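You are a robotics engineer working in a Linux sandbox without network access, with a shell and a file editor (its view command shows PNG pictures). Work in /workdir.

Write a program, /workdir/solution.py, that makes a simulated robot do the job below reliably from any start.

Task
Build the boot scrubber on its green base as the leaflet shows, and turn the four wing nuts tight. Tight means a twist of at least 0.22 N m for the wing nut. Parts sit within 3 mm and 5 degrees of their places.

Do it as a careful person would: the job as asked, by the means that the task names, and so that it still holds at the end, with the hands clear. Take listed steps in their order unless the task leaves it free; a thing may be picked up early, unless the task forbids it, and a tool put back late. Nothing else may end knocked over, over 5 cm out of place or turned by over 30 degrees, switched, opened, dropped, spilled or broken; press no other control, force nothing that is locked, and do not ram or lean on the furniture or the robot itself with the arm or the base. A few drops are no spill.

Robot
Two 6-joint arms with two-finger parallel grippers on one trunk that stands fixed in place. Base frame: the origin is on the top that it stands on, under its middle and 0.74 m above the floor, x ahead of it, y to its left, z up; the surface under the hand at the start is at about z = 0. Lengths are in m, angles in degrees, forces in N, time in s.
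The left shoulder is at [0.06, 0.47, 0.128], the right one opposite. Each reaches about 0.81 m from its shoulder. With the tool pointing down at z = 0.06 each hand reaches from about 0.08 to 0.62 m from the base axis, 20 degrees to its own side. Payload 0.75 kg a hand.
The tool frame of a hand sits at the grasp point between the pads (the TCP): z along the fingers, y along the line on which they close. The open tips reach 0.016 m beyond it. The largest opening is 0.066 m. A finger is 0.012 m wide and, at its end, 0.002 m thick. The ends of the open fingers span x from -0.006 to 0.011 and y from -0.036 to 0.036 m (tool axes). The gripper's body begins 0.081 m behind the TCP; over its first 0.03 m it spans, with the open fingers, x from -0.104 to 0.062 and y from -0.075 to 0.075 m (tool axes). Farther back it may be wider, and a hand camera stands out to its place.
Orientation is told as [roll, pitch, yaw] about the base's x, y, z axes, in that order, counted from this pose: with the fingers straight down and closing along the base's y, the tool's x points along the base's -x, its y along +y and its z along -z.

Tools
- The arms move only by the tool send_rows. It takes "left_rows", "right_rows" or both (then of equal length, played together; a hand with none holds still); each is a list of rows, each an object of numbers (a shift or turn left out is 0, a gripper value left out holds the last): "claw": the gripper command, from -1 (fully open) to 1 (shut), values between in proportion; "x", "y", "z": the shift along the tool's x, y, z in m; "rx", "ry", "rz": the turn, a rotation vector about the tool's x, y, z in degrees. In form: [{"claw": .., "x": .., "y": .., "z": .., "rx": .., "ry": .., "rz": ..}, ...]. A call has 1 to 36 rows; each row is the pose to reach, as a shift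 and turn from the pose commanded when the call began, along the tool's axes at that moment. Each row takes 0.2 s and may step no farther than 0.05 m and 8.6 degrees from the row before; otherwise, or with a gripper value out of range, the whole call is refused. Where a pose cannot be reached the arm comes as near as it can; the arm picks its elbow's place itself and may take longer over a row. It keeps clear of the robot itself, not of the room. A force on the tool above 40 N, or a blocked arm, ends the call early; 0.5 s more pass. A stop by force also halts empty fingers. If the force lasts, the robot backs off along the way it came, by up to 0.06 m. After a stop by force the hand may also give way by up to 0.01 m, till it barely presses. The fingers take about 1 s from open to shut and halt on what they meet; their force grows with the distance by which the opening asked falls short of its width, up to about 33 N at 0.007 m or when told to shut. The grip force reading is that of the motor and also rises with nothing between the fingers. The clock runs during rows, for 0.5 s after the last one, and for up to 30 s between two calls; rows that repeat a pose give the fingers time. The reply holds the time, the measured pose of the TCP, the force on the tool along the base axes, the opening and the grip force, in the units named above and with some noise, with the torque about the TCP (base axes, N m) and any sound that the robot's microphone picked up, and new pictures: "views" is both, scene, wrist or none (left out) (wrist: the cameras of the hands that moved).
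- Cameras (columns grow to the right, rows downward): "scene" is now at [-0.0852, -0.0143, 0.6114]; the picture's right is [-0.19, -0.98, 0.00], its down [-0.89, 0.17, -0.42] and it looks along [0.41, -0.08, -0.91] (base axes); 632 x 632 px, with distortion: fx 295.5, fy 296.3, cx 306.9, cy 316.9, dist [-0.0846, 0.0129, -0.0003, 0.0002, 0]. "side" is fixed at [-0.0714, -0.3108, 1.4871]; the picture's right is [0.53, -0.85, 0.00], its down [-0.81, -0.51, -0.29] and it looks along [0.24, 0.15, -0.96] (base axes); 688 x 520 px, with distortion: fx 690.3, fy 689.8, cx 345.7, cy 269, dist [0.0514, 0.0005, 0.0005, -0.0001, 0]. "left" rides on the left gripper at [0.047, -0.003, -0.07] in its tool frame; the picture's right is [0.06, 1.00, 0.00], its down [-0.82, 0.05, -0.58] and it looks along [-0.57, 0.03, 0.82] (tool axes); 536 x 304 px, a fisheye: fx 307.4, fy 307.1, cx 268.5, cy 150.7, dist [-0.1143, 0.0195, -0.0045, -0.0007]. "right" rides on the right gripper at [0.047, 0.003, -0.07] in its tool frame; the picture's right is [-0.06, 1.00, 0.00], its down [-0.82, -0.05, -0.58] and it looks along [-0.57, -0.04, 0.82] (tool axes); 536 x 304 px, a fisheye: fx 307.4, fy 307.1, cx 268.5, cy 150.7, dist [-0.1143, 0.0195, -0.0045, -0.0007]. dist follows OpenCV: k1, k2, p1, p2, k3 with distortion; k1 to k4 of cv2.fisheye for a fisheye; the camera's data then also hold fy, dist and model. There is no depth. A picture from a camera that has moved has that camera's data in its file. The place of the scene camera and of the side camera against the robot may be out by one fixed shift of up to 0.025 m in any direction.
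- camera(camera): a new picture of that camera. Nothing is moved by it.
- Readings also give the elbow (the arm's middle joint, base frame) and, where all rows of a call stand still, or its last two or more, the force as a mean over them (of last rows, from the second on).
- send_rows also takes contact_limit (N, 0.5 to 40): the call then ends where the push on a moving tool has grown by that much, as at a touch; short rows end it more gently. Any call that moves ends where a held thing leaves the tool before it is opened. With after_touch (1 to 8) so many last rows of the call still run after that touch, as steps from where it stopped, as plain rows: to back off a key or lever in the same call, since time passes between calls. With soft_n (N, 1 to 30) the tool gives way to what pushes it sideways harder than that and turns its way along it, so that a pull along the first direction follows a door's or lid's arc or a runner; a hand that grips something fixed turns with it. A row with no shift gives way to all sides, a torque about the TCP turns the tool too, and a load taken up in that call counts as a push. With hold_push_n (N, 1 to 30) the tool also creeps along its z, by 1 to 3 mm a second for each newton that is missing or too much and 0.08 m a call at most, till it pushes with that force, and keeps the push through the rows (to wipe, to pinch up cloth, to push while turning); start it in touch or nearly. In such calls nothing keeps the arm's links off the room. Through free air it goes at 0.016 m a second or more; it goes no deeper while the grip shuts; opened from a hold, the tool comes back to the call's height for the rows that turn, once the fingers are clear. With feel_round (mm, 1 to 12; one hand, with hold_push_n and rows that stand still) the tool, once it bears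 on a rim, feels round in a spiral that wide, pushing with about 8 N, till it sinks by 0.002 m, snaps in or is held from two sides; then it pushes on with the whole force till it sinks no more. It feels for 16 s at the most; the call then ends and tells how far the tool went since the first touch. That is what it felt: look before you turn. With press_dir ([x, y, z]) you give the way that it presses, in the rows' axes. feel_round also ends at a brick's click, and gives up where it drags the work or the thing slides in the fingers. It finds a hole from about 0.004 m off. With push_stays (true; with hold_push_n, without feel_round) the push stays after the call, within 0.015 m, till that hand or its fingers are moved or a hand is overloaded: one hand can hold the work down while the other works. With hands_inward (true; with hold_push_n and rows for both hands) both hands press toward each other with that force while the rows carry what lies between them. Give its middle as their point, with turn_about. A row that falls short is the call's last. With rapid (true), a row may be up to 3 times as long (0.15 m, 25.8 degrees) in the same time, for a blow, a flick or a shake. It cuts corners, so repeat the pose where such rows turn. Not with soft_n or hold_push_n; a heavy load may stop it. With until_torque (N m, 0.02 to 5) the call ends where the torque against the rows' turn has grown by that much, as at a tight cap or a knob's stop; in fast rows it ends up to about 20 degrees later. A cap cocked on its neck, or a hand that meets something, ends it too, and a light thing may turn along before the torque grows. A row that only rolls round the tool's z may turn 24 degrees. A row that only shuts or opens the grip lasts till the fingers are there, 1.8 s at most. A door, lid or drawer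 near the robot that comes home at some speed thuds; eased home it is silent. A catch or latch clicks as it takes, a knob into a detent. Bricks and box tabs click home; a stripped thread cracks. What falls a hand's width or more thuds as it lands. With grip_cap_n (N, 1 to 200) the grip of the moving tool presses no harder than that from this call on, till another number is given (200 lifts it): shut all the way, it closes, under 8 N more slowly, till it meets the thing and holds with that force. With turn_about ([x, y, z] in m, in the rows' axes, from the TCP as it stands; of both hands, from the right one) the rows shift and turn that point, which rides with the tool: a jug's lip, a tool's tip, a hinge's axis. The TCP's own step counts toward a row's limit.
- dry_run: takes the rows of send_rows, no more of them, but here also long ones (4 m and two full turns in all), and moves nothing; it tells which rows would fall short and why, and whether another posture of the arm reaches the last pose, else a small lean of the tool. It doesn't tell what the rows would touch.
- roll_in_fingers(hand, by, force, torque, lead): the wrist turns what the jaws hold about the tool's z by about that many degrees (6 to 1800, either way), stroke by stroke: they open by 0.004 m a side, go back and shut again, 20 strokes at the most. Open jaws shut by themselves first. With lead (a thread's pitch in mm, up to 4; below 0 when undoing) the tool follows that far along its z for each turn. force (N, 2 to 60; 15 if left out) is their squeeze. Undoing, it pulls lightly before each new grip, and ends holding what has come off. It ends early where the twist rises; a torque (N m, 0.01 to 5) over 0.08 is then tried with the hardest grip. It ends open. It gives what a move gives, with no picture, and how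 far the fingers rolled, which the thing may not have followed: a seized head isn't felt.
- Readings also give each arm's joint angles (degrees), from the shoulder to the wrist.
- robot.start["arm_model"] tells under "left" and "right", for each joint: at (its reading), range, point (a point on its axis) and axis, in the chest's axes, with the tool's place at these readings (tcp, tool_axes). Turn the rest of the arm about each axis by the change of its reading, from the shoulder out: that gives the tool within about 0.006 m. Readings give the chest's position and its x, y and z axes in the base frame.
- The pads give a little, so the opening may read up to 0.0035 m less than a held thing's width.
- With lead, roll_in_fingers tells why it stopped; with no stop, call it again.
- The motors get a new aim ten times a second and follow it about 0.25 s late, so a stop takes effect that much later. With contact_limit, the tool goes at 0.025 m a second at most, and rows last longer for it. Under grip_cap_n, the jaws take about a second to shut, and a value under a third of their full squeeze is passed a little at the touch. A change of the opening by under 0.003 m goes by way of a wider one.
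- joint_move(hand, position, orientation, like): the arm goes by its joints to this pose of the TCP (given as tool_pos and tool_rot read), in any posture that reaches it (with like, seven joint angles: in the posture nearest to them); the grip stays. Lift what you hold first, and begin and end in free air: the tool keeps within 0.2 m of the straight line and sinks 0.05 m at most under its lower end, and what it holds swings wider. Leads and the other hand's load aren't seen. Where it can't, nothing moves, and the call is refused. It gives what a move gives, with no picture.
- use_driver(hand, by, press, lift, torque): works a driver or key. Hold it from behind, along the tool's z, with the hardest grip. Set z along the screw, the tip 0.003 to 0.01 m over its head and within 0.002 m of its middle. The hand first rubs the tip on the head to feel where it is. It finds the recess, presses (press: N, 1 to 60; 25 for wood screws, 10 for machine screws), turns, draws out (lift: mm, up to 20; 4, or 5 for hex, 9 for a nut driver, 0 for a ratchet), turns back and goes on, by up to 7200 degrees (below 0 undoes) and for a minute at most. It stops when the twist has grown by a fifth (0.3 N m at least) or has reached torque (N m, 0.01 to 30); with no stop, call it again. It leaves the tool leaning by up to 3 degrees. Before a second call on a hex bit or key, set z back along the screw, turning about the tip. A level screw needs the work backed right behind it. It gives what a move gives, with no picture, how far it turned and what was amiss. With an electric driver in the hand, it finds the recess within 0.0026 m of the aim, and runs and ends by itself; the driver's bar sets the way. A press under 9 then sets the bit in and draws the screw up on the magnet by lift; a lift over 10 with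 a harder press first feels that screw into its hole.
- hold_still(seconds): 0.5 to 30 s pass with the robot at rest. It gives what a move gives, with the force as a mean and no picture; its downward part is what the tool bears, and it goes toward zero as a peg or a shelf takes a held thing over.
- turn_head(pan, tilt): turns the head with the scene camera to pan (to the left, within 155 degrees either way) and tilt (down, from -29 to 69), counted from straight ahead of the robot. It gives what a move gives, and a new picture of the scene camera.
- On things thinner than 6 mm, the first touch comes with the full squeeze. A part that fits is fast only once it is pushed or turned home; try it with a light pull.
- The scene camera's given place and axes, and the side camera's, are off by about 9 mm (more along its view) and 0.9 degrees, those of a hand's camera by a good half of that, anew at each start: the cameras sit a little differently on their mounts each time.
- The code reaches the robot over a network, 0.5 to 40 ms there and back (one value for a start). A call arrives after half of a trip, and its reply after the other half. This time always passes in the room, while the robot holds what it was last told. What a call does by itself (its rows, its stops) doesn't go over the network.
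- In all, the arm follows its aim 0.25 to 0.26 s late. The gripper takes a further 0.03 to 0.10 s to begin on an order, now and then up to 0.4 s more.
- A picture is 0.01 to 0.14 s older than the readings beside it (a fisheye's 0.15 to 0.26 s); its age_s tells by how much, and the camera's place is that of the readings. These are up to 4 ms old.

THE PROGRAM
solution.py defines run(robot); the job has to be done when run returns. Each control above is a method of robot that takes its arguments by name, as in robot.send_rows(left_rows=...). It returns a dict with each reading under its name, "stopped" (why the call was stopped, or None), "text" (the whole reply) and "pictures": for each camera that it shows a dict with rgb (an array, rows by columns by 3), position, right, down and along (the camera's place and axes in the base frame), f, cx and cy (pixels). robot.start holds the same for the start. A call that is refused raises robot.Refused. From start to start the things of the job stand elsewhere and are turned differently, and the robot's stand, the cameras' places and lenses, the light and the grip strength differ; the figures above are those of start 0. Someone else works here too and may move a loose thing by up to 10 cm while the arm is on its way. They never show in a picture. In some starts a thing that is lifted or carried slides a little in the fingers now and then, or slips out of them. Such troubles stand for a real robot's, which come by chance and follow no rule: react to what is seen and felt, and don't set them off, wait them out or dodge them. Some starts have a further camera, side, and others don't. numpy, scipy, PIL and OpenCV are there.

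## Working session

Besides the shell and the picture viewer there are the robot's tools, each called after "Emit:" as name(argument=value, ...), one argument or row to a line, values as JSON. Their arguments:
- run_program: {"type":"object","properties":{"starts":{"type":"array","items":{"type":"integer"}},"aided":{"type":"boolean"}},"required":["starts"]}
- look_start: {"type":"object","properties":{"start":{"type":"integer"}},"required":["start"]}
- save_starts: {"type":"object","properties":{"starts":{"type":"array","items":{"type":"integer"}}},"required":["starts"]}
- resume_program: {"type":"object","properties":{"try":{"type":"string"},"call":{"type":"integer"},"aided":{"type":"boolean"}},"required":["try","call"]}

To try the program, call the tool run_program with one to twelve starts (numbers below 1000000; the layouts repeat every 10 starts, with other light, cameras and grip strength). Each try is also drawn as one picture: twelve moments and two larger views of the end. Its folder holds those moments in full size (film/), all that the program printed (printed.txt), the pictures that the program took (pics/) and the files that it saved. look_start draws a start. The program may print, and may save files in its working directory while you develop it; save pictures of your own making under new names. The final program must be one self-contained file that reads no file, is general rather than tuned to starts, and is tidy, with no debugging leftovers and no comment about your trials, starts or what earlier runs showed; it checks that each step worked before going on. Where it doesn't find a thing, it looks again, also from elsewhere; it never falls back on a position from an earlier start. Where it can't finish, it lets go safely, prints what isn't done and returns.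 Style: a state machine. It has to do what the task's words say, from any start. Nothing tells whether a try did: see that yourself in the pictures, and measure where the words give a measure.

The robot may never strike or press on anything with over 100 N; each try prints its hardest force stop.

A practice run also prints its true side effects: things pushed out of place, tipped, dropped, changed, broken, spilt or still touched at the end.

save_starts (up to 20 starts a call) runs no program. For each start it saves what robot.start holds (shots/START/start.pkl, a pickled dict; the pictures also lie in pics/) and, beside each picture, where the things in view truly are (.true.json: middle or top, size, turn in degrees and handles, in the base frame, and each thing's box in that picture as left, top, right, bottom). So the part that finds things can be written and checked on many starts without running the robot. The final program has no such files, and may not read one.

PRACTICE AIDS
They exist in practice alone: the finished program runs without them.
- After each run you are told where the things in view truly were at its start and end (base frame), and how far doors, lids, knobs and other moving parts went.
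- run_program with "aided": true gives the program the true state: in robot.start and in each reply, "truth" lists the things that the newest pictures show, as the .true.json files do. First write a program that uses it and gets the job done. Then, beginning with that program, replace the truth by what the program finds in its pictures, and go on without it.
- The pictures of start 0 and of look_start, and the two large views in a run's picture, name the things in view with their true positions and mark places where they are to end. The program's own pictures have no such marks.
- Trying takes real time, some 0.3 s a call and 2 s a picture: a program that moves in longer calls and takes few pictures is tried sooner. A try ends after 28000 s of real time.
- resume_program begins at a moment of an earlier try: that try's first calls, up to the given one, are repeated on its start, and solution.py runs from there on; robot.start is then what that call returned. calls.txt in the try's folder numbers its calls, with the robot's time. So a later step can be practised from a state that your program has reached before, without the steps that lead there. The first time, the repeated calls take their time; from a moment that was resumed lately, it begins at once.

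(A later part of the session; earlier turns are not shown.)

View /workdir/v/a.jpg

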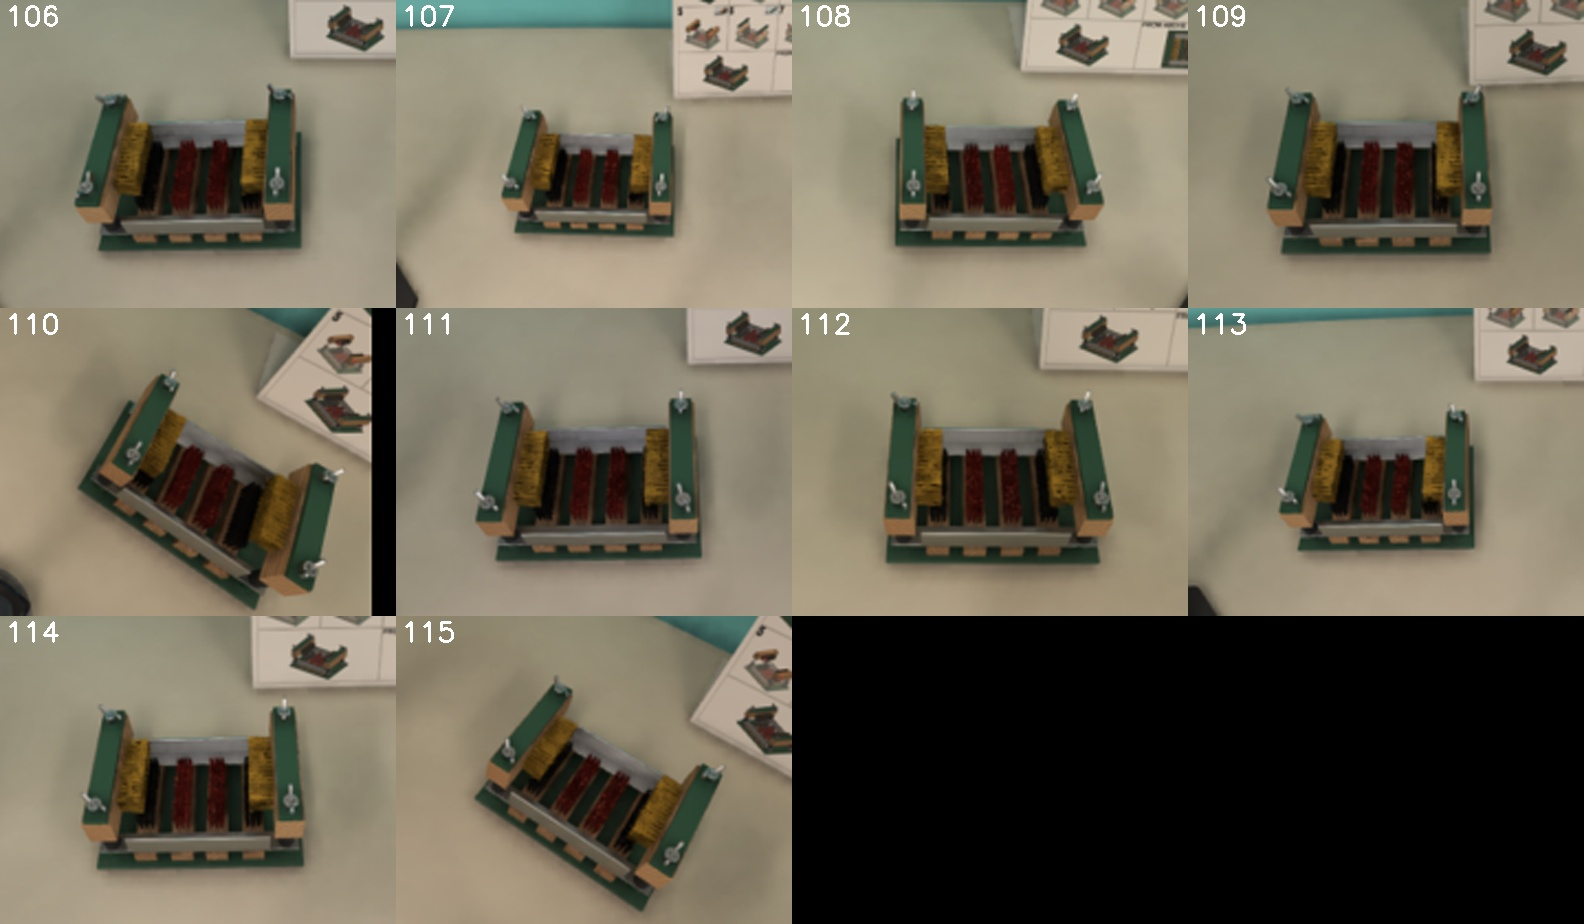

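```bash
cd /workdir; for s in 108 110 112; do echo == $s; grep -v "s \(send_rows\|camera\|joint_move\|turn_head\)$" runs/037_start$s/calls.txt | head; awk '$4=="turn_head"{printf "%s(%ds) ",$1,$2}' runs/037_start$s/calls.txt; echo; ls runs/037_start$s/pics | grep png | tr '\n' ' ' | cut -c1-1800; echo; done; cat dev/t90.py
```

```text
== 108
17(27s) 18(28s) 19(30s) 48(112s) 49(115s) 50(117s) 67(163s) 82(224s) 83(227s) 84(229s) 166(438s) 167(440s) 168(443s) 169(445s) 280(690s) 296(758s) 297(761s) 298(763s) 357(915s) 358(918s) 359(920s) 394(1029s) 410(1092s) 411(1095s) 412(1097s) 503(1324s) 519(1386s) 520(1389s) 521(1391s) 599(1562s) 600(1564s) 601(1566s) 707(1778s) 708(1781s) 709(1783s) 758(1888s) 759(1891s) 760(1893s) 833(2047s) 834(2050s) 835(2052s) 913(2207s) 914(2210s) 915(2212s) 1060(2560s) 1183(2857s) 1301(3154s) 
000_left.png 000_right.png 000_scene.png 000_side.png 005_left.png 007_left.png 009_left.png 015_right.png 017_right.png 019_right.png 020_scene.png 021_scene.png 022_scene.png 026_left.png 029_left.png 031_left.png 034_left.png 037_left.png 044_right.png 046_right.png 049_right.png 052_right.png 055_right.png 059_scene.png 060_scene.png 061_scene.png 065_right.png 068_right.png 083_scene.png 087_right.png 089_right.png 096_left.png 098_left.png 1005_right.png 1006_left.png 1009_right.png 1010_left.png 1017_right.png 1018_left.png 1022_right.png 1023_left.png 102_scene.png 103_scene.png 104_scene.png 107_left.png 1112_right.png 1113_left.png 1118_scene.png 111_left.png 1121_right.png 1123_right.png 1134_right.png 1135_left.png 1138_right.png 1139_left.png 1143_right.png 1144_left.png 1147_right.png 1148_left.png 1236_right.png 1237_left.png 1243_scene.png 1245_right.png 1247_right.png 1258_right.png 1259_left.png 1262_right.png 1263_left.png 1268_right.png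 1269_left.png 1272_right.png 1273_left.png 130_right.png 133_right.png 1357_right.png 1358_left.png 1362_scene.png 1365_right.png 1367_right.png 1380_right.png 1382_right.png 1396_right.png 1397_left.png 1400_right.png 1401_left.png 1405_right.png 1406_left.png 1409_right.png 1410_left.png 145_right.png 146_left.png 149_right.png 1507_right.png 1508_left.png 150_left.png 156_right.png 157_left.png 160_right.png 161_left.png 164_right.png 165_left.png 167_left.png 169_left.png 188_right.png 190_right.png 197_scene.png 198_scene.png 199_scene.png 200_scene.png 203_right.png 205_right.png 216_right.png 217_left.png 220_right.png 221_left.png 227_right.png 228_left.png 231_right.png 232_left.png 235_right.png 236_left.png 239_left.png 241_left.png 259_right.png 261_right.png 272_right.png 273_left.png 276_right.png 277_le

== 110
17(28s) 18(29s) 19(31s) 48(111s) 49(114s) 50(116s) 72(174s) 86(234s) 87(237s) 88(239s) 277(655s) 278(658s) 279(660s) 444(1055s) 445(1058s) 446(1060s) 597(1355s) 598(1358s) 599(1360s) 676(1542s) 677(1545s) 678(1547s) 720(1633s) 721(1635s) 722(1637s) 760(1713s) 761(1716s) 762(1717s) 899(2054s) 1020(2352s) 1151(2653s) 1206(2805s) 1207(2807s) 1208(2809s) 1209(2811s) 
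000_left.png 000_right.png 000_scene.png 000_side.png 005_left.png 007_left.png 009_left.png 015_right.png 017_right.png 020_right.png 021_scene.png 022_scene.png 023_scene.png 028_left.png 030_left.png 033_left.png 035_left.png 038_left.png 046_right.png 048_right.png 051_right.png 054_right.png 057_right.png 061_scene.png 062_scene.png 063_scene.png 067_right.png 070_right.png 091_scene.png 095_left.png 097_left.png 102_right.png 105_right.png 1076_right.png 1077_left.png 1081_scene.png 1083_right.png 1085_right.png 1098_right.png 1099_left.png 109_scene.png 1102_right.png 1103_left.png 1107_right.png 1108_left.png 110_scene.png 1111_right.png 1112_left.png 111_scene.png 115_right.png 1207_right.png 1208_left.png 1214_scene.png 1216_right.png 1218_right.png 1232_right.png 1233_left.png 1236_right.png 1237_left.png 1242_right.png 1243_left.png 1246_right.png 1247_left.png 1255_right.png 1256_left.png 1270_scene.png 1271_scene.png 1272_scene.png 1273_scene.png 1276_right.png 1278_right.png 1291_right.png 1292_left.png 1295_right.png 1296_left.png 129_right.png 1300_right.png 1301_left.png 1302_right.png 1303_left.png 130_left.png 133_right.png 134_left.png 1389_right.png 1390_left.png 139_right.png 140_left.png 143_right.png 144_left.png 147_right.png 148_left.png 155_right.png 157_right.png 171_right.png 172_left.png 175_right.png 176_left.png 183_right.png 184_left.png 188_right.png 189_left.png 192_right.png 193_left.png 195_left.png 197_left.png 215_right.png 217_right.png 232_right.png 233_left.png 236_right.png 237_left.png 242_right.png 243_left.png 246_right.png 247_left.png 251_right.png 252_left.png 258_left.png 260_left.png 279_right.png 281_right.png 292_right.png 293_left.png 296_right.png 297_left.png 302_right.png 303_left.png 306_right.png 307_left.png 3

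== 112
18(35s) 19(37s) 20(39s) 51(134s) 52(137s) 53(139s) 177(387s) 178(390s) 179(392s) 191(439s) 192(442s) 193(444s) 257(612s) 258(615s) 259(617s) 277(663s) 290(722s) 291(726s) 292(728s) 382(958s) 383(961s) 384(963s) 562(1350s) 563(1353s) 564(1355s) 639(1530s) 640(1534s) 641(1535s) 718(1699s) 719(1702s) 720(1704s) 840(2003s) 961(2298s) 1101(2647s) 
000_left.png 000_right.png 000_scene.png 000_side.png 007_left.png 009_left.png 011_left.png 017_right.png 019_right.png 021_right.png 022_scene.png 023_scene.png 024_scene.png 028_left.png 031_left.png 033_left.png 038_left.png 040_left.png 047_right.png 050_right.png 054_right.png 059_right.png 061_right.png 065_scene.png 066_scene.png 067_scene.png 071_left.png 073_left.png 089_left.png 090_right.png 093_left.png 094_right.png 100_left.png 1014_right.png 1015_left.png 101_right.png 1020_scene.png 1022_right.png 1024_right.png 1041_left.png 1043_left.png 104_left.png 1054_left.png 1055_right.png 1058_left.png 1059_right.png 105_right.png 1063_left.png 1064_right.png 109_left.png 110_right.png 113_left.png 1155_left.png 1156_right.png 1162_scene.png 1165_right.png 1167_right.png 116_left.png 1185_left.png 1187_left.png 1198_left.png 1199_right.png 1202_left.png 1203_right.png 1207_left.png 1208_right.png 1296_left.png 1297_right.png 130_left.png 131_right.png 134_left.png 135_right.png 140_left.png 141_right.png 144_left.png 145_right.png 148_left.png 149_right.png 152_left.png 155_left.png 164_left.png 165_right.png 168_left.png 169_right.png 177_left.png 178_right.png 181_left.png 182_right.png 185_left.png 186_right.png 192_left.png 207_scene.png 208_scene.png 209_scene.png 212_left.png 223_scene.png 224_scene.png 225_scene.png 228_left.png 230_left.png 253_right.png 255_right.png 268_right.png 269_left.png 272_right.png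 273_left.png 277_right.png 278_left.png 282_right.png 283_left.png 286_right.png 287_left.png 295_scene.png 296_scene.png 297_scene.png 300_left.png 302_left.png 316_scene.png 319_left.png 321_left.png 327_right.png 330_scene.png 331_scene.png 332_scene.png 335_left.png 338_left.png 346_left.png 350_left.png 356_left.png 359_left.png 360_left.png 36

import cv2,numpy as np,sys,glob
run=sys.argv[1]; ims=[]
for n in sys.argv[2:]:
    f=glob.glob('/workdir/runs/%s/pics/%s_*.png'%(run,n))[0]; im=cv2.imread(f)
    im=cv2.resize(im,(536,304)) if im.shape[0]!=304 else im
    cv2.putText(im,f.split('/')[-1][:-4],(5,20),0,0.7,(0,255,255),2); ims.append(im)
while len(ims)%3: ims.append(ims[0]*0)
cv2.imwrite('/workdir/v/a.jpg',np.vstack([np.hstack(ims[i:i+3]) for i in range(0,len(ims),3)]),[1,92])
```

```bash
cd /workdir/dev; python3 t90.py 037_start108 061 068 083 087 089 098; cp ../v/a.jpg ../v/b.jpg; python3 t90.py 037_start112 296 302 316 319 321 327; python3 -c "
import cv2,numpy as np
cv2.imwrite('../v/a.jpg',np.vstack([cv2.imread('../v/b.jpg'),cv2.imread('../v/a.jpg')]))"
```

```text
(no output)
```

View /workdir/v/a.jpg

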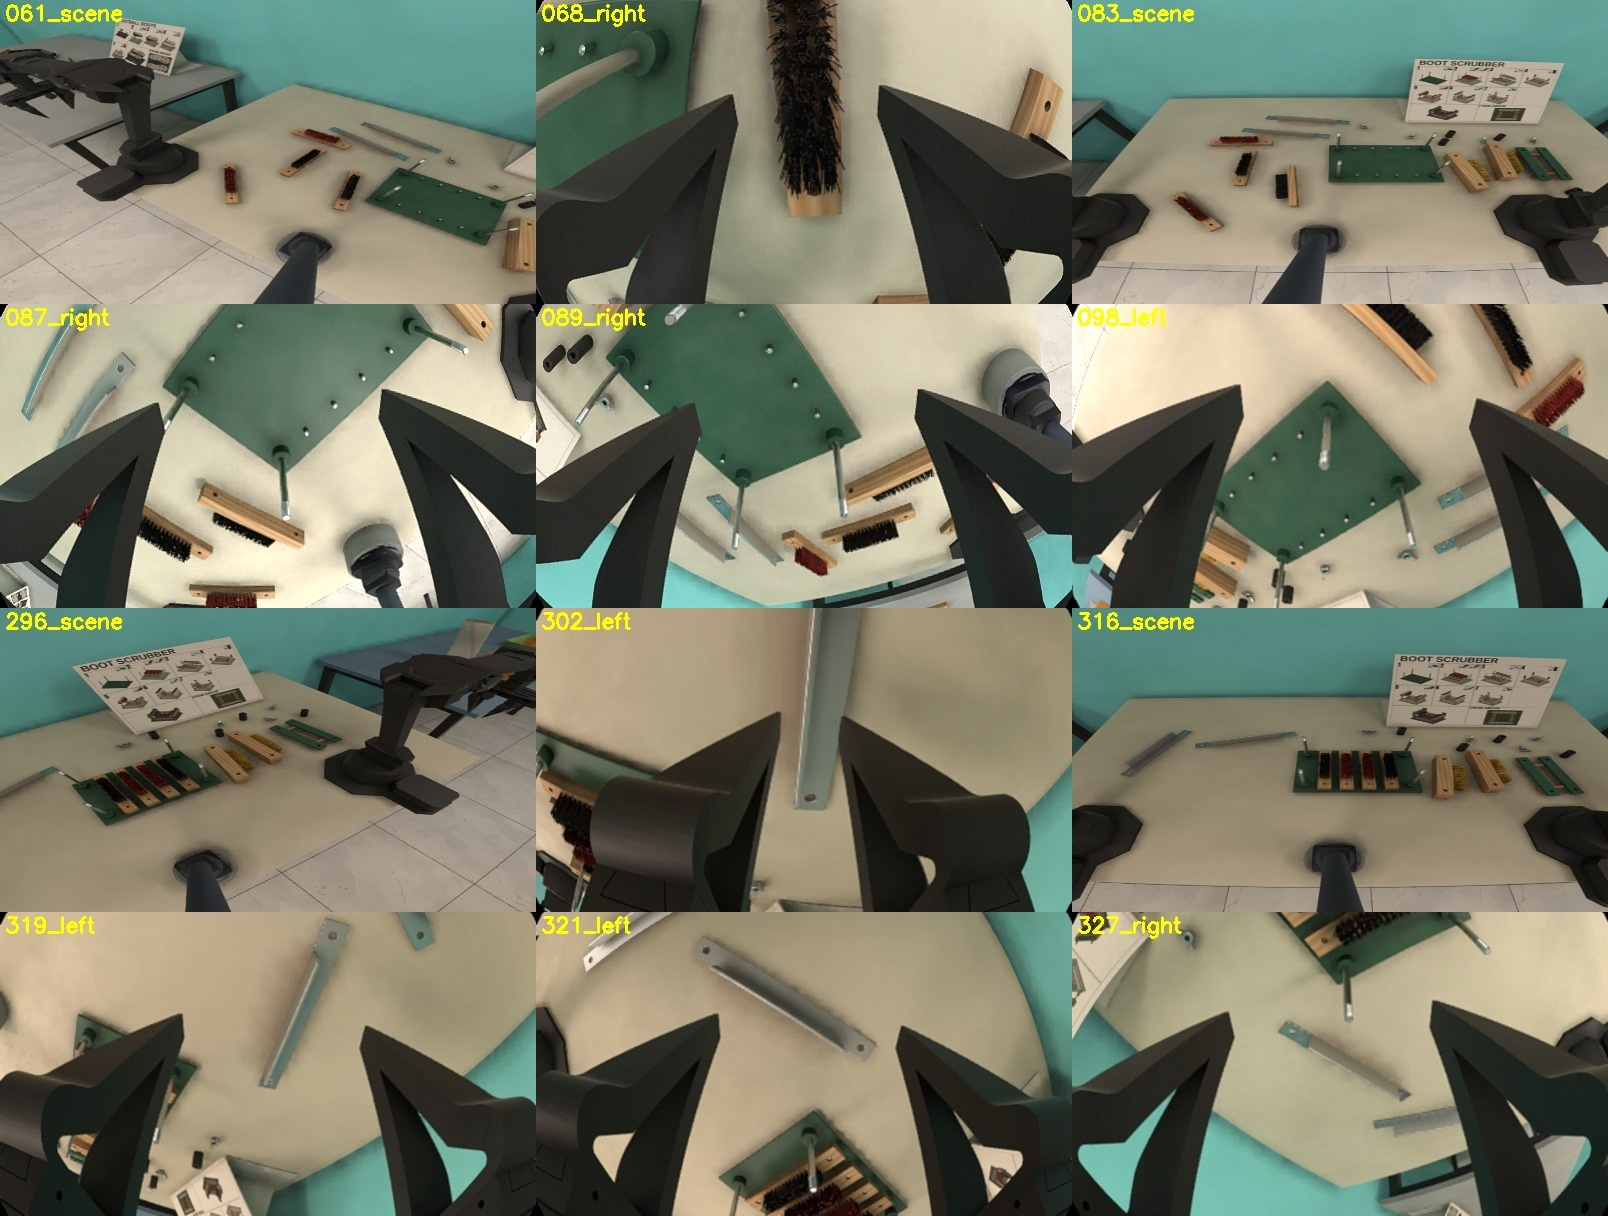

